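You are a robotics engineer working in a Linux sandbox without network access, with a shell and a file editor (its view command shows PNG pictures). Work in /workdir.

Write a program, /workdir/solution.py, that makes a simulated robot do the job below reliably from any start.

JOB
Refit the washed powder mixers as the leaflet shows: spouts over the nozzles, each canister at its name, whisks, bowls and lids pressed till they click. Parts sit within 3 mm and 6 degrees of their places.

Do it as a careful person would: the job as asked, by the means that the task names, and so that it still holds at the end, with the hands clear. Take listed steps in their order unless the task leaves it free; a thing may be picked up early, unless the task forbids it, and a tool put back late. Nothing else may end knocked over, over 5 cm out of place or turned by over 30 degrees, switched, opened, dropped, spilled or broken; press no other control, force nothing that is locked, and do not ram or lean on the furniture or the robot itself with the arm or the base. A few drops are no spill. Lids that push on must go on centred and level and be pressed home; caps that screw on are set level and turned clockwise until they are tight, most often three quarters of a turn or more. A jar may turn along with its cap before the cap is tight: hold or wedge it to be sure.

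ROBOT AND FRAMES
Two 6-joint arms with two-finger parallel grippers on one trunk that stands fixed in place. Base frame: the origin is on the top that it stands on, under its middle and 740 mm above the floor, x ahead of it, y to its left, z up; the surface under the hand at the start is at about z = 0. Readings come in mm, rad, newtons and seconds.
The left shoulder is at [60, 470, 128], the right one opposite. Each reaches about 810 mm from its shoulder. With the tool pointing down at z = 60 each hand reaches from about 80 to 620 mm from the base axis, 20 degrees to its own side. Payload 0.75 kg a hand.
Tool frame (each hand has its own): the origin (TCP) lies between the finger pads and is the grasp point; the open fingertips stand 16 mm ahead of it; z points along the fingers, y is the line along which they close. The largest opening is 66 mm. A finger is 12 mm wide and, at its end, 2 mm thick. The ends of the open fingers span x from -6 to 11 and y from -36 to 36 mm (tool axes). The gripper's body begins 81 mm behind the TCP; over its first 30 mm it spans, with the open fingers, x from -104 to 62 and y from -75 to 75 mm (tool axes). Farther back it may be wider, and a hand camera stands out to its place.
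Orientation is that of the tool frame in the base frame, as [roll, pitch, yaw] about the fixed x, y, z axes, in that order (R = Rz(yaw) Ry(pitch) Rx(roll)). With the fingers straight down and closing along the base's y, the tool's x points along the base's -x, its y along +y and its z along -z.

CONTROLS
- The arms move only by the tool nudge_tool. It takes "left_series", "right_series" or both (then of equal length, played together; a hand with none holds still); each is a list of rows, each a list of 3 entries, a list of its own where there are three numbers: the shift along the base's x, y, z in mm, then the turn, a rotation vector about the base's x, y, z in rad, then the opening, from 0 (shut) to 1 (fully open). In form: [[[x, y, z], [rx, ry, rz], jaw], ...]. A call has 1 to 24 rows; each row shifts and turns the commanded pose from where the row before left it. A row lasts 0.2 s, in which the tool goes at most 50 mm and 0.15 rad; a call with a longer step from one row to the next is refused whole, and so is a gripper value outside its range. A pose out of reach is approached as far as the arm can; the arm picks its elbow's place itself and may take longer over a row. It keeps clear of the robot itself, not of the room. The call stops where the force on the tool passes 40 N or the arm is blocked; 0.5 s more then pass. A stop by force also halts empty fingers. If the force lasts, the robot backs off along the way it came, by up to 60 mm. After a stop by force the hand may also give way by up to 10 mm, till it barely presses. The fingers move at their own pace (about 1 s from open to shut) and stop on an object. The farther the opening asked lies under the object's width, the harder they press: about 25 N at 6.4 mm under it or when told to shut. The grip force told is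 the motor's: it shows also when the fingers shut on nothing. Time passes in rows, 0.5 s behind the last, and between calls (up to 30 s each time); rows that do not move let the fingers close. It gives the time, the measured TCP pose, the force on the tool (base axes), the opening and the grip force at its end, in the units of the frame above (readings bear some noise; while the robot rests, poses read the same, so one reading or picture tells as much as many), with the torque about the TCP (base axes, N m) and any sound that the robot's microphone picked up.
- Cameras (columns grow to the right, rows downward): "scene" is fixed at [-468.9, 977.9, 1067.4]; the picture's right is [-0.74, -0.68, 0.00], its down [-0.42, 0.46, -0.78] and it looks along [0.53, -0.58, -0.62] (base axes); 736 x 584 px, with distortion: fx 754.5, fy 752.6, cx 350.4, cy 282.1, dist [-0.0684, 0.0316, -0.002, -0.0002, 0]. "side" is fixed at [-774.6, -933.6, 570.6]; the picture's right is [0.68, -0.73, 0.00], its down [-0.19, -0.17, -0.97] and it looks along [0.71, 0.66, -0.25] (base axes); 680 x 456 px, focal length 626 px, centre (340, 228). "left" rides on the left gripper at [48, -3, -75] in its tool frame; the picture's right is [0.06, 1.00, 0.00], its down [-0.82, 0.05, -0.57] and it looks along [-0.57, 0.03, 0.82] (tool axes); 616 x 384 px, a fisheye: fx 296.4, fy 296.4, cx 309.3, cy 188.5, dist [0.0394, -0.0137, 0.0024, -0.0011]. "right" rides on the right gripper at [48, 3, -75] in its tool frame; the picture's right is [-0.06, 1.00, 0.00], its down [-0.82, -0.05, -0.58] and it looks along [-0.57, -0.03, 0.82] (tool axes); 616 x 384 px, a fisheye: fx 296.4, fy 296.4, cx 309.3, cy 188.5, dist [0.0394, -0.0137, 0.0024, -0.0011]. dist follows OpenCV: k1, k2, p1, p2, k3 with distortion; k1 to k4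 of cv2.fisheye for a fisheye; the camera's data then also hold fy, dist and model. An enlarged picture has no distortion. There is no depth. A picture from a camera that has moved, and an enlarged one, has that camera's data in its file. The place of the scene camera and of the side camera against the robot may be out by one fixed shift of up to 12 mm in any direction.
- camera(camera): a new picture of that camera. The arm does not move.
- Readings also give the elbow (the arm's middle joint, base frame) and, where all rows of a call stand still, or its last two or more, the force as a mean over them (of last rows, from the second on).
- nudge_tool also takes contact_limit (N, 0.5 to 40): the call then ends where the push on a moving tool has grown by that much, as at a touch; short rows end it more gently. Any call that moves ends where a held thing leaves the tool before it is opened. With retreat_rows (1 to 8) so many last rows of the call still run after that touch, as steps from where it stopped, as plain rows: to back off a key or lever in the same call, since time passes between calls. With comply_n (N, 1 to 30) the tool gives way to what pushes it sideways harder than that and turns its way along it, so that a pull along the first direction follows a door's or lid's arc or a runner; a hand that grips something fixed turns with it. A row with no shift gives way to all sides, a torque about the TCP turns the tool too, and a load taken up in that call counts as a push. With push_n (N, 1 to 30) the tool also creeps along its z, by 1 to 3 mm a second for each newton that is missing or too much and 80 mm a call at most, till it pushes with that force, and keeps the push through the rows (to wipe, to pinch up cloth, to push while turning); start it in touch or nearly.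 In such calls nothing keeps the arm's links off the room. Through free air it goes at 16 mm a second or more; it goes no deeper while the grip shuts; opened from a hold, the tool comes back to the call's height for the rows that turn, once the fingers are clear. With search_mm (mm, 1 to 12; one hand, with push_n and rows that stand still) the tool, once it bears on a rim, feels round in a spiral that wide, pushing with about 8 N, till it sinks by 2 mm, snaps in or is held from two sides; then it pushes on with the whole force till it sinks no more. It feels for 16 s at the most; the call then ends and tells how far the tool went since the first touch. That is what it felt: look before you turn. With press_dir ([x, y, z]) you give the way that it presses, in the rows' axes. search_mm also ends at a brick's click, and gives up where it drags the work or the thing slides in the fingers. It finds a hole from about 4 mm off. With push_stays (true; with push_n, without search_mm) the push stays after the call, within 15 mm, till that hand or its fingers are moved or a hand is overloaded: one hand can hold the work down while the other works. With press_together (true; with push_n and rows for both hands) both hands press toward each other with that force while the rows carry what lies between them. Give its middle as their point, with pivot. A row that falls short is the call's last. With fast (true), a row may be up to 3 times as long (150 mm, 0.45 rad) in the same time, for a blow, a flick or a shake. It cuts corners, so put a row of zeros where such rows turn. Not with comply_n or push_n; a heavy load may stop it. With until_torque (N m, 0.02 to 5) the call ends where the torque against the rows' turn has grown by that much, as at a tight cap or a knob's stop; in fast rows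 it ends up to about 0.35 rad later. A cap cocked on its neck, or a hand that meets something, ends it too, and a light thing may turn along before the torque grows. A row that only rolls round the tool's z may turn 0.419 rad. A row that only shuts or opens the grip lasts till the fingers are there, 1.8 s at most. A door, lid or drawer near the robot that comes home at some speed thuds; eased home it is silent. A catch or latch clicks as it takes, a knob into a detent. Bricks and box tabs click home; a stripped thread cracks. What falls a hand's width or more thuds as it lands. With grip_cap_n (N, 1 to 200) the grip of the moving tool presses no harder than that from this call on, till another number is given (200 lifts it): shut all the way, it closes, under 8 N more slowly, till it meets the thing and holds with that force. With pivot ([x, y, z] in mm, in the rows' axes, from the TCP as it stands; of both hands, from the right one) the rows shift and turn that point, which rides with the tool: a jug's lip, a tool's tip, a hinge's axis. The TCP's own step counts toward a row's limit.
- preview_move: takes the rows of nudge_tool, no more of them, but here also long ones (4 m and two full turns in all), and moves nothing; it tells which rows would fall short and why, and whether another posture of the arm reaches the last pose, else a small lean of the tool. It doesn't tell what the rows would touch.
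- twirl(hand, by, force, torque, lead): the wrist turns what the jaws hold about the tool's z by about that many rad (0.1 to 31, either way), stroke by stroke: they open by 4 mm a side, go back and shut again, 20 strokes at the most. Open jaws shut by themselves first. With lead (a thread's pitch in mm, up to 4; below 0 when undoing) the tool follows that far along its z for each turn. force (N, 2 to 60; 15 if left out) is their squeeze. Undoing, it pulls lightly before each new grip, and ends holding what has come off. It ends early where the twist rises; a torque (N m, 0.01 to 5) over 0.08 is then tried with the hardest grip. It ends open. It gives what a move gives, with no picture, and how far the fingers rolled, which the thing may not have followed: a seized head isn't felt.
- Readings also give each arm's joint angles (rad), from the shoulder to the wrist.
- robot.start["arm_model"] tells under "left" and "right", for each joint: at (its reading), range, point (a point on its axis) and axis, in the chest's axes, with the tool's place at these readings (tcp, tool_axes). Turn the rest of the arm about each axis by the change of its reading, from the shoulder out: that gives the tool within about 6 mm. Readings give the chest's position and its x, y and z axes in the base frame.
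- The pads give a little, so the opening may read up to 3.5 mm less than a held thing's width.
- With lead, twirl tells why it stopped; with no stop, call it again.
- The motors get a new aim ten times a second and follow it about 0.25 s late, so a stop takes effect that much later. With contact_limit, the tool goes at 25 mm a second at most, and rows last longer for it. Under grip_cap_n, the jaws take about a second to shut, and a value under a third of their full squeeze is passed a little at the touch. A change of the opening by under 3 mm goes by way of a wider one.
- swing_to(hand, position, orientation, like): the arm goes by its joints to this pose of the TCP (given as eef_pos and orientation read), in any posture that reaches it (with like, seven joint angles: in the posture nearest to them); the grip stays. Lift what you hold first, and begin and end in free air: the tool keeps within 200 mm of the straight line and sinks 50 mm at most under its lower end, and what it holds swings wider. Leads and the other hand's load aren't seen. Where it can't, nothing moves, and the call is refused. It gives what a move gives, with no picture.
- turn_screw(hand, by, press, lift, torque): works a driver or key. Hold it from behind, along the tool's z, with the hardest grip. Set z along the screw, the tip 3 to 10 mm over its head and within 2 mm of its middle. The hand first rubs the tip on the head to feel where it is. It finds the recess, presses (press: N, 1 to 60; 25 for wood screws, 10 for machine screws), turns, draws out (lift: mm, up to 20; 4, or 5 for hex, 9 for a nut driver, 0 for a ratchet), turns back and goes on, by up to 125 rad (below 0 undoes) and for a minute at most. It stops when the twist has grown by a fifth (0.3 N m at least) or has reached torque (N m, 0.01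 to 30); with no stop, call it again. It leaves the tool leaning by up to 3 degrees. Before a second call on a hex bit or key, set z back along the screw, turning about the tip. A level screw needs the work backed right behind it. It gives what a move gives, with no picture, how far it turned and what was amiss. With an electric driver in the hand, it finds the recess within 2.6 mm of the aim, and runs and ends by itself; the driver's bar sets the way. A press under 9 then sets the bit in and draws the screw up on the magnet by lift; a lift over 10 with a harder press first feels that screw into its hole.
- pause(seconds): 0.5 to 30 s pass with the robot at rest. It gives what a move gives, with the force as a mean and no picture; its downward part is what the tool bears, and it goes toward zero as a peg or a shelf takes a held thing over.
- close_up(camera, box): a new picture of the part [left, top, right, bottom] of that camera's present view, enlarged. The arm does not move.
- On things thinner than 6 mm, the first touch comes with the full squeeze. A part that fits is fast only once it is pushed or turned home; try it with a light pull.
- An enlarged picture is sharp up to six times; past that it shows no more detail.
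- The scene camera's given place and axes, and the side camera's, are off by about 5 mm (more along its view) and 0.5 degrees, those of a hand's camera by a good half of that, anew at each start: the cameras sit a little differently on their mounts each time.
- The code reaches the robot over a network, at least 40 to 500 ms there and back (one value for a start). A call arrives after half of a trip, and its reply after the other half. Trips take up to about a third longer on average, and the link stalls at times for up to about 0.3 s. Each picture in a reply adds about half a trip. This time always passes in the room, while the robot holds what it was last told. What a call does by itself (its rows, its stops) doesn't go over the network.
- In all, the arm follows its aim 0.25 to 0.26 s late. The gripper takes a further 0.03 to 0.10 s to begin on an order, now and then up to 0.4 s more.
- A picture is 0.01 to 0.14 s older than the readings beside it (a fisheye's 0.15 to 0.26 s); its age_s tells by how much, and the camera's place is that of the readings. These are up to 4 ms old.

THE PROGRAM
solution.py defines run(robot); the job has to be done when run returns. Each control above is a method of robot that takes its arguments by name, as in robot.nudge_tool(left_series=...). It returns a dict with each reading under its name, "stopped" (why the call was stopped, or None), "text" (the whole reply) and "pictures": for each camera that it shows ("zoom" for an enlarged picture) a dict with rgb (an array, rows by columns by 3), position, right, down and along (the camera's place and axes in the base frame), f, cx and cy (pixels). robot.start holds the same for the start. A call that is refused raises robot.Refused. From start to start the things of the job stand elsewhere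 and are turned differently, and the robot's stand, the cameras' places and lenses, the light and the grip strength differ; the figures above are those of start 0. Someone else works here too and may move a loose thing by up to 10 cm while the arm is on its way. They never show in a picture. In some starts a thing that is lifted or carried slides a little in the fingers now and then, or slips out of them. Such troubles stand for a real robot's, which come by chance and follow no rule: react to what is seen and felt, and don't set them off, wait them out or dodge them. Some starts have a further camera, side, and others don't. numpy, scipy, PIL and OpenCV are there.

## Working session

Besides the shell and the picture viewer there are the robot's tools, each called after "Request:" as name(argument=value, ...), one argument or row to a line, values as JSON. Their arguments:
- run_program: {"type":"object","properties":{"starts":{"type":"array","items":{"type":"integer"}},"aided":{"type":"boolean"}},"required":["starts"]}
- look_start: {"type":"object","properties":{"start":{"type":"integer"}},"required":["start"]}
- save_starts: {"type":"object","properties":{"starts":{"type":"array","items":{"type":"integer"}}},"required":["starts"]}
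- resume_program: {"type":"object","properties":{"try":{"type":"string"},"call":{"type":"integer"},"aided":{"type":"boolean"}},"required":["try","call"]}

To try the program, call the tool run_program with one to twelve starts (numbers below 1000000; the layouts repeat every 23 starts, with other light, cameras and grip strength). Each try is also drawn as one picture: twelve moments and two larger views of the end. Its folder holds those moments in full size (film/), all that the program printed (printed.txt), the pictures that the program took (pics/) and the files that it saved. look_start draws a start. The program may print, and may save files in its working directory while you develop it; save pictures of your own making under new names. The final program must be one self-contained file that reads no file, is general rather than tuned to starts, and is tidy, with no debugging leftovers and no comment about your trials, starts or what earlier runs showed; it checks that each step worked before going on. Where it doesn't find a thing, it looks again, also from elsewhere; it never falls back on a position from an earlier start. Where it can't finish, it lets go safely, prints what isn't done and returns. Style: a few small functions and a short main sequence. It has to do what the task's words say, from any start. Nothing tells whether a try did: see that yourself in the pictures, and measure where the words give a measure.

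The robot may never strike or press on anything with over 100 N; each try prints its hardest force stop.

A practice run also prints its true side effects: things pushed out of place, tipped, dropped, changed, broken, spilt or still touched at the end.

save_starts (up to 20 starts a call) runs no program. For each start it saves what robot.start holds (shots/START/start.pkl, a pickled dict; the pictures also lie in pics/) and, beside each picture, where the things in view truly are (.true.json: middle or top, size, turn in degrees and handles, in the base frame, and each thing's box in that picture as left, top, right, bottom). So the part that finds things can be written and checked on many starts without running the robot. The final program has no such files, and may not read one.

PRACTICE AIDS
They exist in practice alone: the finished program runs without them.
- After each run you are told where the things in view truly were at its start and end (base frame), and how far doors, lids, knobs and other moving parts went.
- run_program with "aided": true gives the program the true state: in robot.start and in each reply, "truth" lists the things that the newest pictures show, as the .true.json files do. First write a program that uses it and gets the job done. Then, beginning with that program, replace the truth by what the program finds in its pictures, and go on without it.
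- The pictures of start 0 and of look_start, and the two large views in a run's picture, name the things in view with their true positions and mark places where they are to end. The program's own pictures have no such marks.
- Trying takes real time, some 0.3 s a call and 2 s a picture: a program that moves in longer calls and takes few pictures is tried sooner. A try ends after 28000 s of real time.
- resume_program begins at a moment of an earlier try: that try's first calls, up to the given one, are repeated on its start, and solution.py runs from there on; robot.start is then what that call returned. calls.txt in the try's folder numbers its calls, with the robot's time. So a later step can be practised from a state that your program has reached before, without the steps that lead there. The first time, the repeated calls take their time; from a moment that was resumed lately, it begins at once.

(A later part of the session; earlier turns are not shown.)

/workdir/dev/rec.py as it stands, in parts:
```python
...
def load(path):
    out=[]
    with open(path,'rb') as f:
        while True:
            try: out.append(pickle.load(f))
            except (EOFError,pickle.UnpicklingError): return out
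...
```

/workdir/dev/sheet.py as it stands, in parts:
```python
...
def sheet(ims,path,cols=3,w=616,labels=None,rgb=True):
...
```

Request:
run_program(
  starts=[1009,2417,5003,7781,12345,34567,90210,123457,314159,500003,777777,999331],
)

```text
start 1009: the program ran to its end; ended at 1049 s after 436 calls; force stops 0; side effects: none; picture: runs/033_start1009/film.png
truly, at the start (base frame, mm): bowl seal middle [113.0, 204.0, 5.0], turned 21.0 degrees; drink nozzle middle [176.0, -57.0, 17.0], turned -36.0 degrees; steam trap middle [209.0, 221.0, 10.0], turned 117.0 degrees; matcha canister middle [352.0, -393.0, 50.0], turned -49.0 degrees; bowl seal middle [136.0, 51.0, 5.0], turned -114.0 degrees; drink nozzle middle [223.0, -258.0, 25.0], turned 8.0 degrees; steam trap middle [268.0, 345.0, 10.0], turned -62.0 degrees; cocoa canister middle [409.0, 449.0, 50.0], turned 180.0 degrees; whisk wheel middle [468.0, 164.0, 13.0], turned -105.0 degrees; mixer bowl middle [332.0, -132.0, 31.0], turned 47.0 degrees; canister lid middle [568.0, -172.0, 14.0], turned -98.0 degrees; whisk wheel middle [305.0, 457.0, 13.0], turned 96.0 degrees; mixer bowl middle [328.0, -260.0, 31.0], turned -100.0 degrees; canister lid middle [421.0, 277.0, 14.0], turned 26.0 degrees; nozzle stand middle [201.0, -217.0, 11.0], turned -81.0 degrees
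truly, at the end (base frame, mm): bowl seal middle [265.0, 105.0, 60.0], turned 88.0 degrees; drink nozzle middle [213.0, 105.0, 31.0], turned -134.0 degrees; steam trap middle [265.0, -5.0, 119.0], turned 138.0 degrees; matcha canister middle [340.0, 105.0, 190.0], turned -90.0 degrees; bowl seal middle [265.0, -5.0, 60.0], turned -36.0 degrees; drink nozzle middle [212.0, -5.0, 31.0], turned 138.0 degrees; steam trap middle [266.0, 105.0, 119.0], turned -40.0 degrees; cocoa canister middle [341.0, -5.0, 190.0], turned -90.0 degrees; whisk wheel middle [266.0, -5.0, 79.0], turned 20.0 degrees; mixer bowl middle [251.0, 105.0, 86.0], turned -90.0 degrees; canister lid middle [368.0, -5.0, 247.0], turned -91.0 degrees; whisk wheel middle [266.0, 105.0, 79.0], turned 96.0 degrees; mixer bowl middle [251.0, -5.0, 86.0], turned -90.0 degrees; canister lid middle [366.0, 105.0, 247.0], turned 90.0 degrees; mixer leaflet middle [621.0, 397.0, 133.0], turned -90.0 degrees; nozzle stand middle [201.0, -217.0, 11.0], turned -81.0 degrees

start 2417: the program ran to its end; ended at 1085 s after 414 calls; force stops 0; side effects: none; picture: runs/033_start2417/film.png
truly, at the start (base frame, mm): bowl seal middle [119.0, 31.0, 5.0], turned 50.0 degrees; drink nozzle middle [202.0, -65.0, 17.0], turned -50.0 degrees; steam trap middle [583.0, 98.0, 10.0], turned -92.0 degrees; matcha canister middle [263.0, -412.0, 50.0], turned -56.0 degrees; bowl seal middle [227.0, 317.0, 5.0], turned -112.0 degrees; drink nozzle middle [149.0, -200.0, 25.0], turned -99.0 degrees; steam trap middle [222.0, 410.0, 10.0], turned -175.0 degrees; cocoa canister middle [376.0, 432.0, 50.0], turned 59.0 degrees; whisk wheel middle [121.0, -64.0, 13.0], turned -37.0 degrees; mixer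 bowl middle [382.0, -111.0, 31.0], turned -11.0 degrees; canister lid middle [540.0, -137.0, 14.0], turned -9.0 degrees; whisk wheel middle [59.0, 306.0, 13.0], turned -174.0 degrees; mixer bowl middle [274.0, -158.0, 31.0], turned -131.0 degrees; canister lid middle [370.0, 246.0, 14.0], turned -2.0 degrees; nozzle stand middle [153.0, -174.0, 11.0], turned -99.0 degrees
truly, at the end (base frame, mm): bowl seal middle [265.0, -5.0, 60.0], turned 125.0 degrees; drink nozzle middle [213.0, 106.0, 31.0], turned 67.0 degrees; steam trap middle [266.0, -5.0, 119.0], turned -88.0 degrees; matcha canister middle [340.0, 105.0, 190.0], turned -90.0 degrees; bowl seal middle [265.0, 105.0, 60.0], turned -66.0 degrees; drink nozzle middle [212.0, -6.0, 31.0], turned 13.0 degrees; steam trap middle [266.0, 104.0, 119.0], turned -117.0 degrees; cocoa canister middle [340.0, -5.0, 190.0], turned -90.0 degrees; whisk wheel middle [265.0, -5.0, 78.0], turned -126.0 degrees; mixer bowl middle [251.0, 105.0, 86.0], turned -90.0 degrees; canister lid middle [366.0, -5.0, 247.0], turned 89.0 degrees; whisk wheel middle [265.0, 105.0, 78.0], turned 104.0 degrees; mixer bowl middle [251.0, -5.0, 86.0], turned -89.0 degrees; canister lid middle [366.0, 105.0, 247.0], turned 90.0 degrees; mixer leaflet middle [622.0, 420.0, 133.0], turned -91.0 degrees

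start 5003: the program ran to its end; ended at 1005 s after 417 calls; force stops 0; side effects: none; picture: runs/033_start5003/film.png
truly, at the start (base frame, mm): bowl seal middle [229.0, 73.0, 5.0], turned -113.0 degrees; drink nozzle middle [203.0, -83.0, 17.0], turned -169.0 degrees; steam trap middle [199.0, -13.0, 10.0], turned 31.0 degrees; matcha canister middle [282.0, -362.0, 50.0], turned 125.0 degrees; bowl seal middle [118.0, 234.0, 5.0], turned 49.0 degrees; drink nozzle middle [125.0, -163.0, 17.0], turned 165.0 degrees; steam trap middle [212.0, 436.0, 10.0], turned -172.0 degrees; cocoa canister middle [362.0, 497.0, 50.0], turned 113.0 degrees; whisk wheel middle [158.0, 141.0, 13.0], turned 147.0 degrees; mixer bowl middle [408.0, -132.0, 31.0], turned -54.0 degrees; canister lid middle [544.0, -232.0, 14.0], turned -161.0 degrees; whisk wheel middle [440.0, 217.0, 13.0], turned 157.0 degrees; mixer bowl middle [365.0, -233.0, 31.0], turned -84.0 degrees; canister lid middle [519.0, 293.0, 14.0], turned 6.0 degrees; nozzle stand middle [255.0, -165.0, 11.0], turned -90.0 degrees
truly, at the end (base frame, mm): bowl seal middle [315.0, -5.0, 60.0], turned -125.0 degrees; drink nozzle middle [263.0, 105.0, 31.0], turned -100.0 degrees; steam trap middle [315.0, -6.0, 119.0], turned 20.0 degrees; matcha canister middle [390.0, 105.0, 190.0], turned -90.0 degrees; bowl seal middle [315.0, 105.0, 60.0], turned 125.0 degrees; drink nozzle middle [263.0, -5.0, 31.0], turned -89.0 degrees; steam trap middle [315.0, 105.0, 119.0], turned -169.0 degrees; cocoa canister middle [390.0, -5.0, 190.0], turned -90.0 degrees; whisk wheel middle [315.0, -5.0, 78.0], turned -140.0 degrees; mixer bowl middle [301.0, 105.0, 86.0], turned -90.0 degrees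; canister lid middle [416.0, -5.0, 247.0], turned 91.0 degrees; whisk wheel middle [315.0, 105.0, 78.0], turned -56.0 degrees; mixer bowl middle [301.0, -5.0, 86.0], turned -91.0 degrees; canister lid middle [416.0, 105.0, 247.0], turned 91.0 degrees; mixer leaflet middle [684.0, 412.0, 133.0], turned -90.0 degrees

start 7781: the program ran to its end; ended at 1184 s after 501 calls; force stops 0; side effects: none; picture: runs/033_start7781/film.png
truly, at the start (base frame, mm): bowl seal middle [126.0, 87.0, 5.0], turned -163.0 degrees; drink nozzle middle [117.0, -87.0, 25.0], turned 17.0 degrees; steam trap middle [158.0, 192.0, 10.0], turned 92.0 degrees; matcha canister middle [367.0, -354.0, 50.0], turned -89.0 degrees; bowl seal middle [362.0, 226.0, 5.0], turned 129.0 degrees; drink nozzle middle [111.0, -215.0, 17.0], turned -95.0 degrees; steam trap middle [253.0, 225.0, 10.0], turned 45.0 degrees; cocoa canister middle [421.0, 424.0, 50.0], turned 123.0 degrees; whisk wheel middle [535.0, 17.0, 13.0], turned 159.0 degrees; mixer bowl middle [262.0, -132.0, 31.0], turned -94.0 degrees; canister lid middle [546.0, -112.0, 14.0], turned 142.0 degrees; whisk wheel middle [218.0, 435.0, 13.0], turned 109.0 degrees; mixer bowl middle [333.0, -241.0, 31.0], turned -112.0 degrees; canister lid middle [474.0, 194.0, 14.0], turned -171.0 degrees; nozzle stand middle [111.0, -86.0, 11.0], turned -59.0 degrees
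truly, at the end (base frame, mm): bowl seal middle [265.0, -5.0, 60.0], turned 98.0 degrees; drink nozzle middle [213.0, 106.0, 31.0], turned -73.0 degrees; steam trap middle [264.0, -5.0, 119.0], turned -166.0 degrees; matcha canister middle [340.0, 105.0, 190.0], turned -90.0 degrees; bowl seal middle [265.0, 104.0, 60.0], turned -43.0 degrees; drink nozzle middle [213.0, -5.0, 31.0], turned -1.0 degrees; steam trap middle [265.0, 104.0, 119.0], turned 150.0 degrees; cocoa canister middle [340.0, -5.0, 190.0], turned -90.0 degrees; whisk wheel middle [265.0, -5.0, 78.0], turned -85.0 degrees; mixer bowl middle [251.0, 105.0, 86.0], turned -90.0 degrees; canister lid middle [366.0, -5.0, 247.0], turned 90.0 degrees; whisk wheel middle [265.0, 105.0, 78.0], turned -65.0 degrees; mixer bowl middle [251.0, -5.0, 86.0], turned -90.0 degrees; canister lid middle [366.0, 105.0, 247.0], turned -89.0 degrees; mixer leaflet middle [638.0, 414.0, 133.0], turned -90.0 degrees
Trying again: the steam trap is not where it was

start 12345: the program ran to its end; ended at 1002 s after 453 calls; force stops 0; side effects: none; picture: runs/033_start12345/film.png
truly, at the start (base frame, mm): bowl seal middle [171.0, -15.0, 5.0], turned 101.0 degrees; drink nozzle middle [141.0, -200.0, 17.0], turned -121.0 degrees; steam trap middle [160.0, 69.0, 10.0], turned -122.0 degrees; matcha canister middle [262.0, -547.0, 50.0], turned 102.0 degrees; bowl seal middle [98.0, -47.0, 5.0], turned -4.0 degrees; drink nozzle middle [189.0, -205.0, 17.0], turned 151.0 degrees; steam trap middle [316.0, 128.0, 10.0], turned 153.0 degrees; cocoa canister middle [159.0, 318.0, 50.0], turned -153.0 degrees; whisk wheel middle [410.0, 128.0, 13.0], turned -111.0 degrees; mixer bowl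 middle [301.0, -235.0, 31.0], turned -78.0 degrees; canister lid middle [527.0, -282.0, 14.0], turned -24.0 degrees; whisk wheel middle [229.0, 172.0, 13.0], turned 170.0 degrees; mixer bowl middle [254.0, -370.0, 31.0], turned -85.0 degrees; canister lid middle [376.0, 246.0, 14.0], turned -23.0 degrees; nozzle stand middle [205.0, -265.0, 11.0], turned -90.0 degrees
truly, at the end (base frame, mm): bowl seal middle [265.0, 5.0, 60.0], turned 101.0 degrees; drink nozzle middle [214.0, 5.0, 31.0], turned -19.0 degrees; steam trap middle [266.0, -104.0, 119.0], turned 177.0 degrees; matcha canister middle [340.0, 5.0, 190.0], turned -90.0 degrees; bowl seal middle [265.0, -105.0, 60.0], turned -121.0 degrees; drink nozzle middle [213.0, -105.0, 31.0], turned -97.0 degrees; steam trap middle [265.0, 6.0, 119.0], turned 87.0 degrees; cocoa canister middle [341.0, -105.0, 190.0], turned -90.0 degrees; whisk wheel middle [265.0, -105.0, 78.0], turned 4.0 degrees; mixer bowl middle [251.0, 5.0, 86.0], turned -91.0 degrees; canister lid middle [367.0, -105.0, 247.0], turned -89.0 degrees; whisk wheel middle [265.0, 5.0, 78.0], turned -177.0 degrees; mixer bowl middle [251.0, -105.0, 86.0], turned -91.0 degrees; canister lid middle [366.0, 5.0, 247.0], turned 90.0 degrees; nozzle stand middle [205.0, -265.0, 11.0], turned -90.0 degrees; mixer leaflet middle [627.0, 261.0, 133.0], turned -93.0 degrees

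start 34567: the program ran to its end; ended at 1200 s after 501 calls; force stops 0; side effects: none; picture: runs/033_start34567/film.png
truly, at the start (base frame, mm): bowl seal middle [82.0, -31.0, 5.0], turned 8.0 degrees; drink nozzle middle [156.0, -108.0, 17.0], turned 110.0 degrees; steam trap middle [22.0, 260.0, 10.0], turned -88.0 degrees; matcha canister middle [370.0, -370.0, 50.0], turned 87.0 degrees; bowl seal middle [143.0, 187.0, 5.0], turned 137.0 degrees; drink nozzle middle [74.0, -108.0, 17.0], turned -79.0 degrees; steam trap middle [536.0, 16.0, 10.0], turned -41.0 degrees; cocoa canister middle [412.0, 527.0, 50.0], turned -128.0 degrees; whisk wheel middle [153.0, 32.0, 13.0], turned -117.0 degrees; mixer bowl middle [319.0, -135.0, 31.0], turned 171.0 degrees; canister lid middle [464.0, -162.0, 14.0], turned -137.0 degrees; whisk wheel middle [481.0, 114.0, 13.0], turned 64.0 degrees; mixer bowl middle [302.0, -273.0, 31.0], turned -180.0 degrees; canister lid middle [443.0, 336.0, 14.0], turned -36.0 degrees; mixer leaflet middle [629.0, 395.0, 133.0], turned -90.0 degrees; nozzle stand middle [205.0, -165.0, 11.0], turned -90.0 degrees
truly, at the end (base frame, mm): bowl seal middle [265.0, -5.0, 60.0], turned 102.0 degrees; drink nozzle middle [213.0, 106.0, 31.0], turned -174.0 degrees; steam trap middle [265.0, 104.0, 119.0], turned 3.0 degrees; matcha canister middle [340.0, 105.0, 190.0], turned -90.0 degrees; bowl seal middle [265.0, 105.0, 60.0], turned -146.0 degrees; drink nozzle middle [212.0, -5.0, 31.0], turned 17.0 degrees; steam trap middle [266.0, -5.0, 119.0], turned 51.0 degrees; cocoa canister middle [340.0, -5.0, 190.0], turned -90.0 degrees; whisk wheel middle [265.0, -5.0, 78.0], turned -40.0 degrees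; mixer bowl middle [251.0, 105.0, 86.0], turned -90.0 degrees; canister lid middle [366.0, -5.0, 247.0], turned 91.0 degrees; whisk wheel middle [264.0, 105.0, 79.0], turned 62.0 degrees; mixer bowl middle [251.0, -5.0, 86.0], turned -90.0 degrees; canister lid middle [366.0, 105.0, 247.0], turned -90.0 degrees; mixer leaflet middle [629.0, 395.0, 133.0], turned -90.0 degrees
Trying again: the seal is not where it was
Trying again: the whisk does not go home

start 90210: the program ran to its end; ended at 1626 s after 596 calls; force stops 7, the hardest at 45 N; side effects: none; picture: runs/033_start90210/film.png
truly, at the start (base frame, mm): bowl seal middle [229.0, 270.0, 5.0], turned 104.0 degrees; drink nozzle middle [243.0, -238.0, 17.0], turned 56.0 degrees; steam trap middle [20.0, 135.0, 10.0], turned 95.0 degrees; matcha canister middle [461.0, -354.0, 50.0], turned -142.0 degrees; bowl seal middle [359.0, 192.0, 5.0], turned -161.0 degrees; drink nozzle middle [117.0, -135.0, 25.0], turned 119.0 degrees; steam trap middle [347.0, 271.0, 10.0], turned -99.0 degrees; cocoa canister middle [215.0, 474.0, 50.0], turned 178.0 degrees; whisk wheel middle [155.0, 49.0, 13.0], turned 48.0 degrees; mixer bowl middle [297.0, -91.0, 31.0], turned -103.0 degrees; canister lid middle [557.0, -113.0, 14.0], turned -48.0 degrees; whisk wheel middle [401.0, 389.0, 13.0], turned 142.0 degrees; mixer bowl middle [359.0, -207.0, 31.0], turned -104.0 degrees; canister lid middle [463.0, 240.0, 14.0], turned 175.0 degrees; nozzle stand middle [101.0, -97.0, 11.0], turned -87.0 degrees
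truly, at the end (base frame, mm): bowl seal middle [265.0, 105.0, 60.0], turned 145.0 degrees; drink nozzle middle [213.0, -5.0, 31.0], turned -180.0 degrees; steam trap middle [265.0, -4.0, 119.0], turned 3.0 degrees; matcha canister middle [340.0, 105.0, 190.0], turned -90.0 degrees; bowl seal middle [265.0, -5.0, 60.0], turned -20.0 degrees; drink nozzle middle [214.0, 105.0, 31.0], turned -154.0 degrees; steam trap middle [265.0, 104.0, 119.0], turned -76.0 degrees; cocoa canister middle [341.0, -5.0, 190.0], turned -90.0 degrees; whisk wheel middle [265.0, -5.0, 78.0], turned -28.0 degrees; mixer bowl middle [251.0, 105.0, 86.0], turned -89.0 degrees; canister lid middle [367.0, -5.0, 247.0], turned -91.0 degrees; whisk wheel middle [265.0, 105.0, 79.0], turned 167.0 degrees; mixer bowl middle [251.0, -5.0, 86.0], turned -90.0 degrees; canister lid middle [366.0, 105.0, 247.0], turned -90.0 degrees; mixer leaflet middle [626.0, 393.0, 133.0], turned -89.0 degrees
Trying again: the seal is not where it was
Trying again: the hand was stopped on its way: stopped in row 19 (left hand): the held thing left the tool; the commanded pose is now the measured one
Trying again: the hand was stopped: stopped in row 11 (left hand): the force on the tool passed its limit at 43 N (the readings are from after the stop); the commanded pose is now the measured one
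Trying again: the hand was stopped: stopped in row 13 (left hand): the force on the tool passed its limit at 41 N (the readings are from after the stop); the commanded pose is now the measured one
Trying again: the hand was stopped: stopped in row 11 (left hand): the force on the tool passed its limit at 44 N (the readings are from after the stop); the commanded pose is now the measured one
Trying again: the hand was stopped: stopped in row 13 (left hand): the force on the tool passed its limit at 43 N (the readings are from after the stop); the commanded pose is now the measured one
Trying again: the hand was stopped: stopped in row 4 (left hand): the force on the tool passed its limit at 41 N (the readings are from after the stop); the commanded pose is now the measured one
Trying again: the hand was stopped: stopped in row 11 (left hand): the force on the tool passed its limit at 45 N (the readings are from after the stop); the commanded pose is now the measured one
Trying again: the hand was stopped: stopped in row 12 (left hand): the force on the tool passed its limit at 43 N (the readings are from after the stop); the commanded pose is now the measured one

start 123457: the program ran to its end; ended at 1149 s after 493 calls; force stops 1, the hardest at 46 N; side effects: none; picture: runs/033_start123457/film.png
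truly, at the start (base frame, mm): bowl seal middle [405.0, 311.0, 5.0], turned 152.0 degrees; drink nozzle middle [242.0, -78.0, 10.0], turned 77.0 degrees; steam trap middle [572.0, 35.0, 10.0], turned 146.0 degrees; matcha canister middle [311.0, -376.0, 50.0], turned -1.0 degrees; bowl seal middle [198.0, 38.0, 5.0], turned -113.0 degrees; drink nozzle middle [233.0, -276.0, 10.0], turned -137.0 degrees; steam trap middle [104.0, 107.0, 10.0], turned 179.0 degrees; cocoa canister middle [302.0, 509.0, 50.0], turned 136.0 degrees; whisk wheel middle [416.0, 214.0, 13.0], turned 85.0 degrees; mixer bowl middle [347.0, -112.0, 31.0], turned -165.0 degrees; canister lid middle [565.0, -133.0, 14.0], turned -80.0 degrees; whisk wheel middle [283.0, 302.0, 13.0], turned 148.0 degrees; mixer bowl middle [429.0, -267.0, 31.0], turned -79.0 degrees; canister lid middle [471.0, 407.0, 14.0], turned 58.0 degrees; nozzle stand middle [224.0, -205.0, 11.0], turned -76.0 degrees
truly, at the end (base frame, mm): bowl seal middle [315.0, 105.0, 60.0], turned 166.0 degrees; drink nozzle middle [264.0, 105.0, 31.0], turned -127.0 degrees; steam trap middle [315.0, -5.0, 119.0], turned 135.0 degrees; matcha canister middle [390.0, 104.0, 190.0], turned -90.0 degrees; bowl seal middle [315.0, -5.0, 60.0], turned -78.0 degrees; drink nozzle middle [263.0, -6.0, 31.0], turned -36.0 degrees; steam trap middle [316.0, 105.0, 119.0], turned -117.0 degrees; cocoa canister middle [390.0, -5.0, 190.0], turned -90.0 degrees; whisk wheel middle [315.0, -5.0, 78.0], turned -126.0 degrees; mixer bowl middle [301.0, 105.0, 86.0], turned -90.0 degrees; canister lid middle [416.0, -5.0, 247.0], turned -90.0 degrees; whisk wheel middle [315.0, 105.0, 79.0], turned 173.0 degrees; mixer bowl middle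 [301.0, -5.0, 86.0], turned -90.0 degrees; canister lid middle [416.0, 104.0, 247.0], turned 90.0 degrees; nozzle stand middle [224.0, -205.0, 11.0], turned -76.0 degrees
Trying again: the hand was stopped: stopped in row 7 (right hand): the force on the tool passed its limit at 46 N (the readings are from after the stop); the commanded pose is now the measured one

start 314159: the program ran to its end; ended at 948 s after 385 calls; force stops 0; side effects: none; picture: runs/033_start314159/film.png
truly, at the start (base frame, mm): bowl seal middle [119.0, 31.0, 5.0], turned 50.0 degrees; drink nozzle middle [202.0, -65.0, 17.0], turned -50.0 degrees; steam trap middle [583.0, 98.0, 10.0], turned -92.0 degrees; matcha canister middle [263.0, -412.0, 50.0], turned -56.0 degrees; bowl seal middle [227.0, 317.0, 5.0], turned -112.0 degrees; drink nozzle middle [149.0, -200.0, 25.0], turned -99.0 degrees; steam trap middle [222.0, 410.0, 10.0], turned -175.0 degrees; cocoa canister middle [376.0, 432.0, 50.0], turned 59.0 degrees; whisk wheel middle [121.0, -64.0, 13.0], turned -37.0 degrees; mixer bowl middle [382.0, -111.0, 31.0], turned -11.0 degrees; canister lid middle [540.0, -137.0, 14.0], turned -9.0 degrees; whisk wheel middle [59.0, 306.0, 13.0], turned -174.0 degrees; mixer bowl middle [274.0, -158.0, 31.0], turned -131.0 degrees; canister lid middle [370.0, 246.0, 14.0], turned -2.0 degrees; nozzle stand middle [153.0, -174.0, 11.0], turned -99.0 degrees
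truly, at the end (base frame, mm): bowl seal middle [265.0, -5.0, 60.0], turned 127.0 degrees; drink nozzle middle [213.0, 105.0, 31.0], turned 72.0 degrees; steam trap middle [266.0, -5.0, 119.0], turned -90.0 degrees; matcha canister middle [340.0, 105.0, 190.0], turned -89.0 degrees; bowl seal middle [265.0, 105.0, 60.0], turned -56.0 degrees; drink nozzle middle [213.0, -6.0, 31.0], turned 7.0 degrees; steam trap middle [265.0, 105.0, 119.0], turned -161.0 degrees; cocoa canister middle [341.0, -6.0, 190.0], turned -90.0 degrees; whisk wheel middle [265.0, -5.0, 78.0], turned -123.0 degrees; mixer bowl middle [251.0, 105.0, 86.0], turned -90.0 degrees; canister lid middle [367.0, -6.0, 247.0], turned 90.0 degrees; whisk wheel middle [265.0, 105.0, 78.0], turned 98.0 degrees; mixer bowl middle [251.0, -5.0, 86.0], turned -90.0 degrees; canister lid middle [367.0, 105.0, 247.0], turned 91.0 degrees; mixer leaflet middle [622.0, 420.0, 133.0], turned -91.0 degrees

start 500003: the program ran to its end; ended at 1073 s after 483 calls; force stops 0; side effects: none; picture: runs/033_start500003/film.png
truly, at the start (base frame, mm): bowl seal middle [217.0, 39.0, 5.0], turned 93.0 degrees; drink nozzle middle [120.0, -138.0, 17.0], turned -43.0 degrees; steam trap middle [548.0, 103.0, 10.0], turned -172.0 degrees; matcha canister middle [351.0, -394.0, 50.0], turned -96.0 degrees; bowl seal middle [284.0, 232.0, 5.0], turned -94.0 degrees; drink nozzle middle [107.0, -182.0, 17.0], turned -7.0 degrees; steam trap middle [507.0, 379.0, 10.0], turned 107.0 degrees; cocoa canister middle [237.0, 495.0, 50.0], turned 3.0 degrees; whisk wheel middle [359.0, 260.0, 13.0], turned 108.0 degrees; mixer bowl middle [355.0, -140.0, 31.0], turned 104.0 degrees; canister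 lid middle [552.0, -37.0, 14.0], turned -15.0 degrees; whisk wheel middle [188.0, 104.0, 13.0], turned -99.0 degrees; mixer bowl middle [327.0, -270.0, 31.0], turned -83.0 degrees; canister lid middle [373.0, 380.0, 14.0], turned -91.0 degrees; nozzle stand middle [255.0, -165.0, 11.0], turned -90.0 degrees
truly, at the end (base frame, mm): bowl seal middle [315.0, -5.0, 60.0], turned 93.0 degrees; drink nozzle middle [264.0, 105.0, 31.0], turned 43.0 degrees; steam trap middle [315.0, -6.0, 119.0], turned -177.0 degrees; matcha canister middle [390.0, 105.0, 190.0], turned -90.0 degrees; bowl seal middle [315.0, 105.0, 60.0], turned -67.0 degrees; drink nozzle middle [264.0, -4.0, 31.0], turned 89.0 degrees; steam trap middle [314.0, 105.0, 119.0], turned 107.0 degrees; cocoa canister middle [390.0, -5.0, 190.0], turned -90.0 degrees; whisk wheel middle [315.0, 105.0, 78.0], turned 146.0 degrees; mixer bowl middle [301.0, 105.0, 86.0], turned -90.0 degrees; canister lid middle [416.0, -5.0, 247.0], turned -90.0 degrees; whisk wheel middle [315.0, -5.0, 79.0], turned -178.0 degrees; mixer bowl middle [301.0, -5.0, 86.0], turned -90.0 degrees; canister lid middle [416.0, 105.0, 247.0], turned 91.0 degrees; mixer leaflet middle [680.0, 409.0, 133.0], turned -92.0 degrees
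Trying again: the matcha canister is not right in its seat

start 777777: the program ran to its end; ended at 1172 s after 444 calls; force stops 0; side effects: none; picture: runs/033_start777777/film.png
truly, at the start (base frame, mm): bowl seal middle [144.0, 3.0, 5.0], turned -54.0 degrees; drink nozzle middle [186.0, -130.0, 25.0], turned 134.0 degrees; steam trap middle [622.0, -28.0, 10.0], turned -144.0 degrees; matcha canister middle [276.0, -463.0, 50.0], turned 96.0 degrees; bowl seal middle [224.0, 75.0, 5.0], turned -152.0 degrees; drink nozzle middle [216.0, -312.0, 17.0], turned 43.0 degrees; steam trap middle [353.0, 200.0, 10.0], turned -35.0 degrees; cocoa canister middle [377.0, 387.0, 50.0], turned -108.0 degrees; whisk wheel middle [228.0, -54.0, 13.0], turned 77.0 degrees; mixer bowl middle [350.0, -190.0, 31.0], turned -84.0 degrees; canister lid middle [529.0, -262.0, 14.0], turned -100.0 degrees; whisk wheel middle [220.0, 322.0, 13.0], turned 122.0 degrees; mixer bowl middle [319.0, -287.0, 31.0], turned -78.0 degrees; canister lid middle [514.0, 217.0, 14.0], turned 8.0 degrees; mixer leaflet middle [679.0, 331.0, 133.0], turned -87.0 degrees; nozzle stand middle [165.0, -166.0, 11.0], turned -85.0 degrees
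truly, at the end (base frame, mm): bowl seal middle [315.0, -55.0, 60.0], turned -146.0 degrees; drink nozzle middle [263.0, 54.0, 31.0], turned 72.0 degrees; steam trap middle [315.0, -55.0, 119.0], turned 126.0 degrees; matcha canister middle [390.0, 55.0, 190.0], turned -90.0 degrees; bowl seal middle [315.0, 56.0, 60.0], turned -122.0 degrees; drink nozzle middle [264.0, -55.0, 31.0], turned 178.0 degrees; steam trap middle [315.0, 54.0, 119.0], turned -18.0 degrees; cocoa canister middle [390.0, -55.0, 190.0], turned -90.0 degrees; whisk wheel middle [315.0, -55.0, 78.0], turned 41.0 degrees; mixer bowl middle [301.0, 55.0, 86.0], turned -90.0 degrees; canister lid middle [416.0, -55.0, 247.0], turned -90.0 degrees; mixer bowl middle [301.0, -55.0, 86.0], turned -90.0 degrees; canister lid middle [416.0, 55.0, 247.0], turned 90.0 degrees

start 999331: the program ran to its end; ended at 1213 s after 512 calls; force stops 0; side effects: none; picture: runs/033_start999331/film.png
truly, at the start (base frame, mm): bowl seal middle [229.0, 270.0, 5.0], turned 104.0 degrees; drink nozzle middle [243.0, -238.0, 17.0], turned 56.0 degrees; steam trap middle [20.0, 135.0, 10.0], turned 95.0 degrees; matcha canister middle [461.0, -353.0, 50.0], turned -142.0 degrees; bowl seal middle [359.0, 192.0, 5.0], turned -161.0 degrees; drink nozzle middle [117.0, -135.0, 25.0], turned 119.0 degrees; steam trap middle [347.0, 271.0, 10.0], turned -99.0 degrees; cocoa canister middle [215.0, 475.0, 50.0], turned 178.0 degrees; whisk wheel middle [155.0, 49.0, 13.0], turned 48.0 degrees; mixer bowl middle [298.0, -91.0, 31.0], turned -103.0 degrees; canister lid middle [557.0, -113.0, 14.0], turned -48.0 degrees; whisk wheel middle [400.0, 389.0, 13.0], turned 142.0 degrees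; mixer bowl middle [359.0, -206.0, 31.0], turned -104.0 degrees; canister lid middle [462.0, 240.0, 14.0], turned 175.0 degrees; nozzle stand middle [101.0, -97.0, 11.0], turned -87.0 degrees
truly, at the end (base frame, mm): bowl seal middle [265.0, 105.0, 60.0], turned 158.0 degrees; drink nozzle middle [212.0, -6.0, 31.0], turned -176.0 degrees; steam trap middle [265.0, -4.0, 119.0], turned -178.0 degrees; matcha canister middle [341.0, 106.0, 190.0], turned -90.0 degrees; bowl seal middle [265.0, -4.0, 60.0], turned -23.0 degrees; drink nozzle middle [214.0, 105.0, 31.0], turned -167.0 degrees; steam trap middle [265.0, 106.0, 119.0], turned -86.0 degrees; cocoa canister middle [340.0, -6.0, 190.0], turned -90.0 degrees; whisk wheel middle [266.0, -5.0, 79.0], turned -25.0 degrees; mixer bowl middle [251.0, 105.0, 86.0], turned -89.0 degrees; canister lid middle [366.0, -6.0, 247.0], turned -89.0 degrees; whisk wheel middle [266.0, 105.0, 79.0], turned 159.0 degrees; mixer bowl middle [251.0, -5.0, 86.0], turned -90.0 degrees; canister lid middle [367.0, 106.0, 247.0], turned -90.0 degrees; mixer leaflet middle [626.0, 393.0, 133.0], turned -89.0 degrees
```

```bash
cd /workdir; ls runs/033_start777777/pics | wc -l; ls runs/033_start777777/pics | tail -8; ls runs/033_start777777/film runs/033_start90210/film runs/033_start123457/film | tr '\n' ' '; cat dev/show.py; grep -v "nudge_tool$\|camera$\|close_up$" runs/033_start90210/calls.txt | head -20; grep -v "nudge_tool$\|camera$\|close_up$" runs/033_start123457/calls.txt | head
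```

```text
250
475_zoom.json
475_zoom.png
479_right.json
479_right.png
487_right.json
487_right.png
494_zoom.json
494_zoom.png
runs/033_start123457/film: 00_0s.png 01_37s.png 02_64s.png 03_136s.png 04_195s.png 05_284s.png 06_355s.png 07_493s.png 08_691s.png 09_898s.png 10_997s.png 11_1149s.png  runs/033_start777777/film: 00_0s.png 01_43s.png 02_74s.png 03_156s.png 04_222s.png 05_281s.png 06_392s.png 07_488s.png 08_674s.png 09_932s.png 10_1039s.png 11_1172s.png  runs/033_start90210/film: 00_0s.png 01_48s.png 02_92s.png 03_174s.png 04_267s.png 05_371s.png 06_521s.png 07_742s.png 08_1024s.png 09_1201s.png 10_1408s.png 11_1626s.png from tools import *; from rec import load
import glob
run=glob.glob(f'runs/{sys.argv[1]}*')[0]; C=load(run+'/calls.pkl'); ims=[]; lab=[]
for n in map(int,sys.argv[2].split(',')):
    while not C[n][2].get('pictures'): n+=1
    p=list(C[n][2]['pictures'].values())[0]; ims.append((255*(p['rgb']/255.)**.7).astype(np.uint8)); lab.append(n)
sheet(ims,'pics/a.png',cols=min(len(ims),int(sys.argv[4]) if len(sys.argv)>4 else 4),w=int(sys.argv[3]) if len(sys.argv)>3 else 380,labels=lab)
```

View /workdir/runs/033_start777777/film.png

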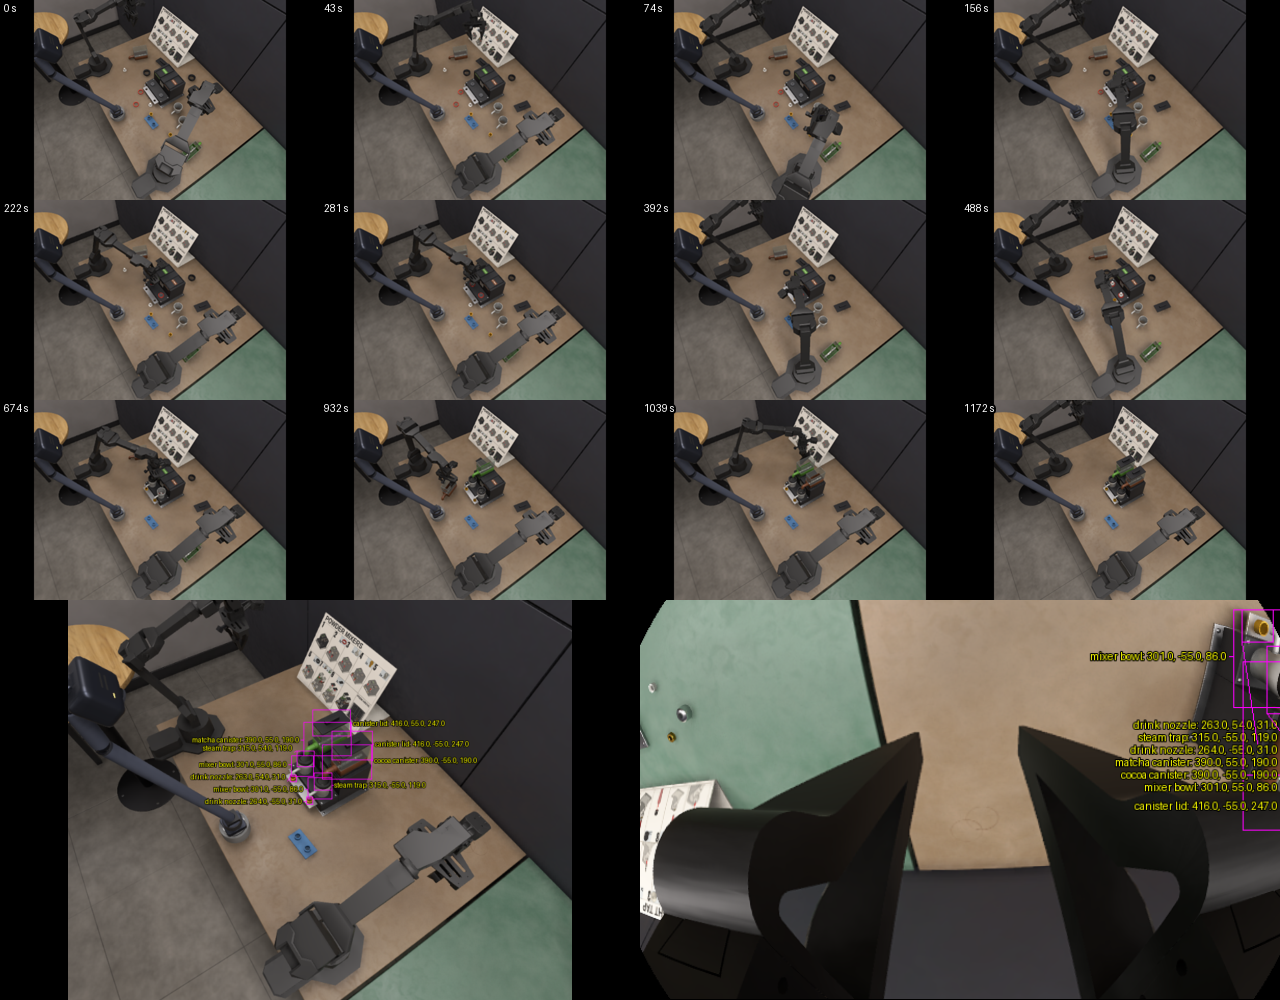

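```bash
cd /workdir; cat > dev/fshow.py <<'E'
# python3 dev/fshow.py RUN_startS a b step w cols : sheet of a final run's own pictures, by file order
from tools import *
import glob,os,cv2
run=glob.glob(f'runs/{sys.argv[1]}*')[0]
files=sorted(f for f in glob.glob(run+'/pics/*.png'))
a,b,st=map(int,sys.argv[2:5])
files=[f for f in files if a<=int(os.path.basename(f)[:3])<=b][::st]
ims=[(255*(cv2.imread(f)[...,::-1]/255.)**.7).astype(np.uint8) for f in files]
sheet(ims,'pics/a.png',cols=int(sys.argv[6]),w=int(sys.argv[5]),labels=[os.path.basename(f)[:-4] for f in files])
E
ls runs/033_start777777/pics/*.png | xargs -n1 basename | tr '\n' ' ' | sed 's/.png//g'; rm -f pics/a.png; python3 dev/fshow.py 033_start777777 215 390 2 230 6; grep -n "force\|stop" runs/033_start90210/calls.txt | head -3; cat runs/033_start90210/pics/$(ls runs/033_start90210/pics | grep json | tail -1) | head -c 600
```

```text
000_left 000_right 000_scene 000_side 004_zoom 005_left 008_left 011_left 013_left 016_left 020_left 024_left 028_zoom 029_right 032_right 035_right 037_right 040_right 044_right 048_right 052_zoom 054_zoom 060_zoom 062_zoom 065_right 076_zoom 080_zoom 082_zoom 087_zoom 090_left 094_left 105_zoom 107_zoom 110_zoom 114_zoom 117_left 119_left 126_left 131_zoom 136_zoom 138_zoom 143_zoom 145_zoom 148_right 156_right 162_zoom 164_zoom 167_zoom 171_zoom 174_zoom 179_right 188_right 191_right 194_right 199_right 203_zoom 205_zoom 207_zoom 212_zoom 214_right 216_right 219_right 224_zoom 227_zoom 229_zoom 234_zoom 236_right 241_right 253_right 255_zoom 257_zoom 264_zoom 266_zoom 268_right 275_right 280_zoom 284_zoom 286_zoom 294_zoom 296_left 300_left 309_left 313_zoom 316_zoom 319_zoom 326_zoom 330_right 333_right 341_right 345_zoom 348_zoom 351_zoom 355_right 357_right 365_zoom 368_zoom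 372_zoom 376_zoom 379_zoom 388_left 392_zoom 395_zoom 397_zoom 401_zoom 403_zoom 413_zoom 415_zoom 419_zoom 421_zoom 425_right 429_right 433_zoom 437_zoom 439_zoom 444_zoom 449_zoom 453_zoom 461_zoom 467_zoom 469_zoom 473_zoom 475_zoom 479_right 487_right 494_zoom {"position": [368.6, -44.4, 388.4], "right": [0.9995, -0.022, -0.0214], "down": [-0.0232, -0.9977, -0.0646], "along": [-0.0199, 0.0651, -0.9977], "f": 296.4, "cx": 309.3, "cy": 188.5, "fy": 296.4, "dist": [0.0394, -0.0137, 0.0024, -0.0011], "model": "fisheye", "age_s": 0.186}
```

View /workdir/pics/a.png

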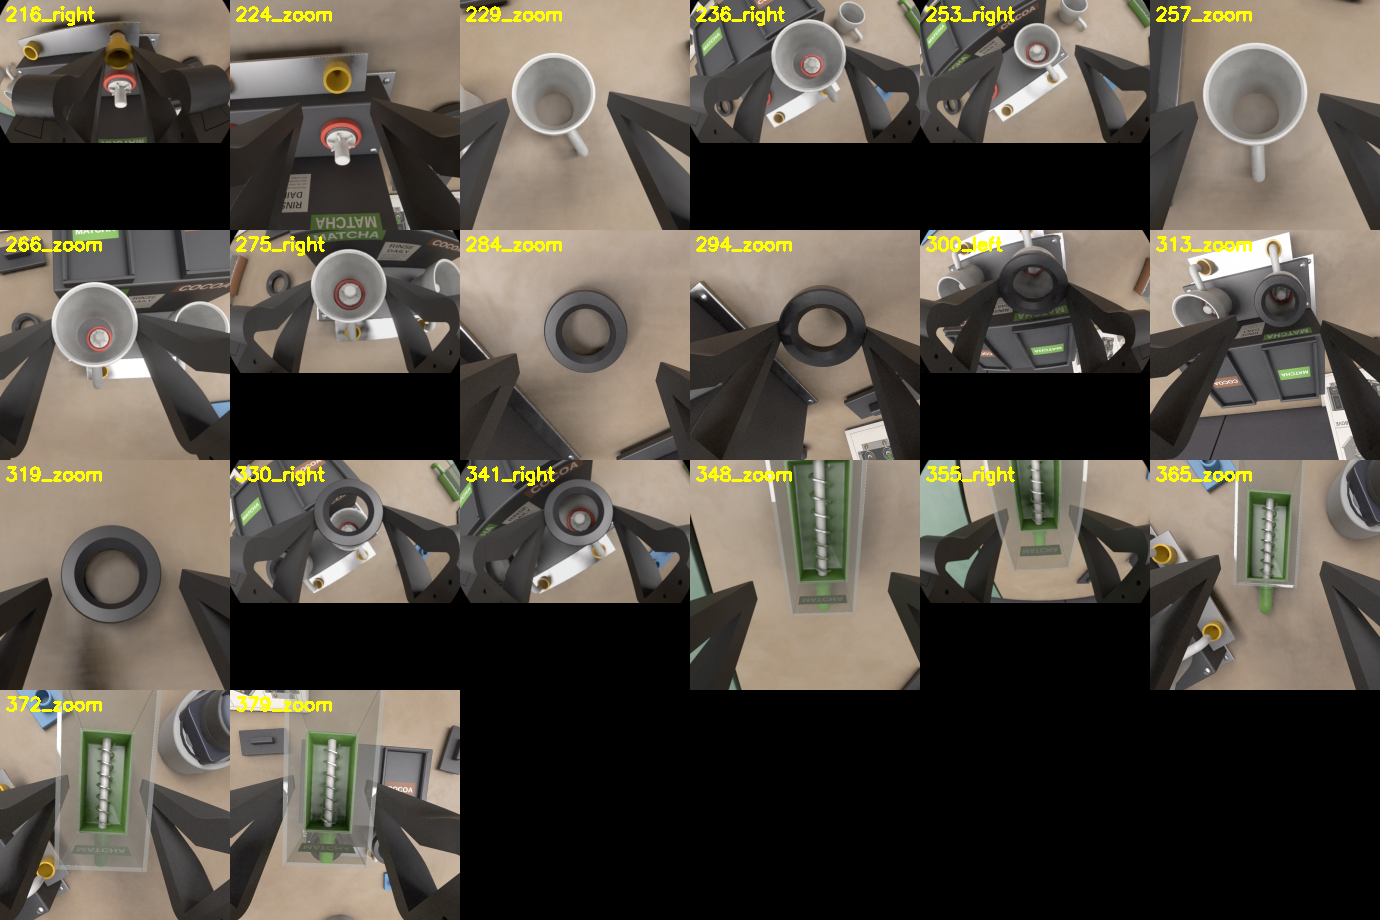

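```bash
cd /workdir; ls runs/033_start90210/pics/*.png | xargs -n1 basename | tr '\n' ' ' | sed 's/.png//g; s/_zoom/z/g; s/_left/L/g; s/_right/R/g'; rm -f pics/a.png; python3 dev/fshow.py 033_start90210 300 660 4 200 7
```

```text
000L 000R 000_scene 000_side 004z 005L 008L 011L 013L 017L 021L 024L 028z 029R 032R 035R 037R 040R 044R 048R 052z 055z 059L 063L 067L 069z 072z 074z 077z 079z 084z 086L 089L 099z 102z 104z 109z 114z 118L 125z 129z 131z 135z 138L 140L 144L 150L 152L 157L 162z 166z 168z 174z 177R 182R 190R 192R 194R 201R 206z 208z 210z 215z 218z 221R 226R 228R 230R 239R 241R 245R 249R 252R 254R 257R 265R 268R 272z 276z 278z 283z 285z 288L 293L 295L 299L 303L 307z 310z 312z 317z 319R 321R 329R 331R 334R 341z 344z 347z 354z 356R 359R 367R 373R 377z 379z 383z 385L 387L 394L 398z 400z 402z 406z 409L 413L 421L 425z 429z 431z 436z 439R 447z 449z 453L 456L 461L 467L 471L 473z 475z 479L 482L 489z 491z 495z 500L 502L 506L 508L 510L 513z 516z 522L 526L 531z 536L 543z 548L 553z 555z 559z 562L 570z 572z 576z 579z 582z 586L 590z 592z 594z 599L 602L 604L 608L 614L 617z 619z 623R 625R 633z 635z 640z 642R 644R 651R 
```

View /workdir/pics/a.png

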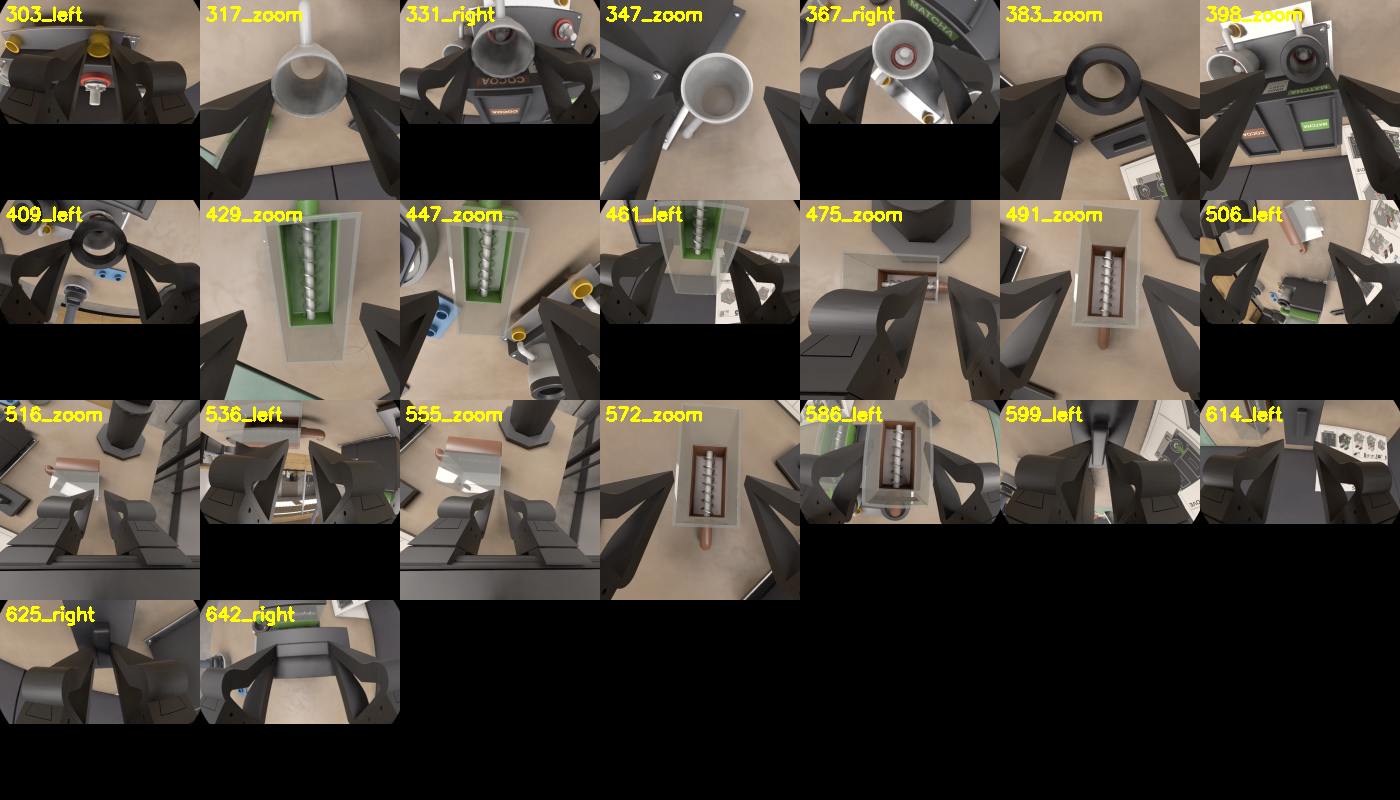

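```bash
cd /workdir; rm -f pics/a.png; python3 dev/fshow.py 033_start90210 508 570 1 270 5; for f in 513_zoom 516_zoom 522_left 526_left 531_zoom 536_left 543_zoom 548_left 553_zoom 555_zoom 559_zoom 562_left; do python3 -c "
import json;d=json.load(open('runs/033_start90210/pics/$f.json'));print('$f',d['position'],[round(v,2) for v in d['along']])"; done
```

```text
513_zoom [379.9, 506.8, 235.5] [-0.33, -0.58, -0.74]
516_zoom [378.8, 499.5, 155.5] [-0.16, -0.07, -0.98]
522_left [479.0, 425.6, 96.2] [-0.9, -0.42, -0.15]
526_left [476.3, 430.8, 101.7] [-0.86, -0.43, -0.26]
531_zoom [383.2, 501.9, 164.2] [-0.18, -0.08, -0.98]
536_left [481.1, 424.5, 89.3] [-0.91, -0.41, -0.06]
543_zoom [374.9, 498.3, 157.5] [-0.09, -0.04, -1.0]
548_left [477.0, 426.7, 104.5] [-0.88, -0.42, -0.23]
553_zoom [421.0, 519.5, 166.7] [-0.21, -0.08, -0.98]
555_zoom [389.5, 502.5, 131.0] [-0.14, -0.06, -0.99]
559_zoom [390.4, 503.5, 139.9] [-0.15, -0.07, -0.99]
562_left [302.7, 447.4, 158.7] [0.73, -0.67, -0.12]
```

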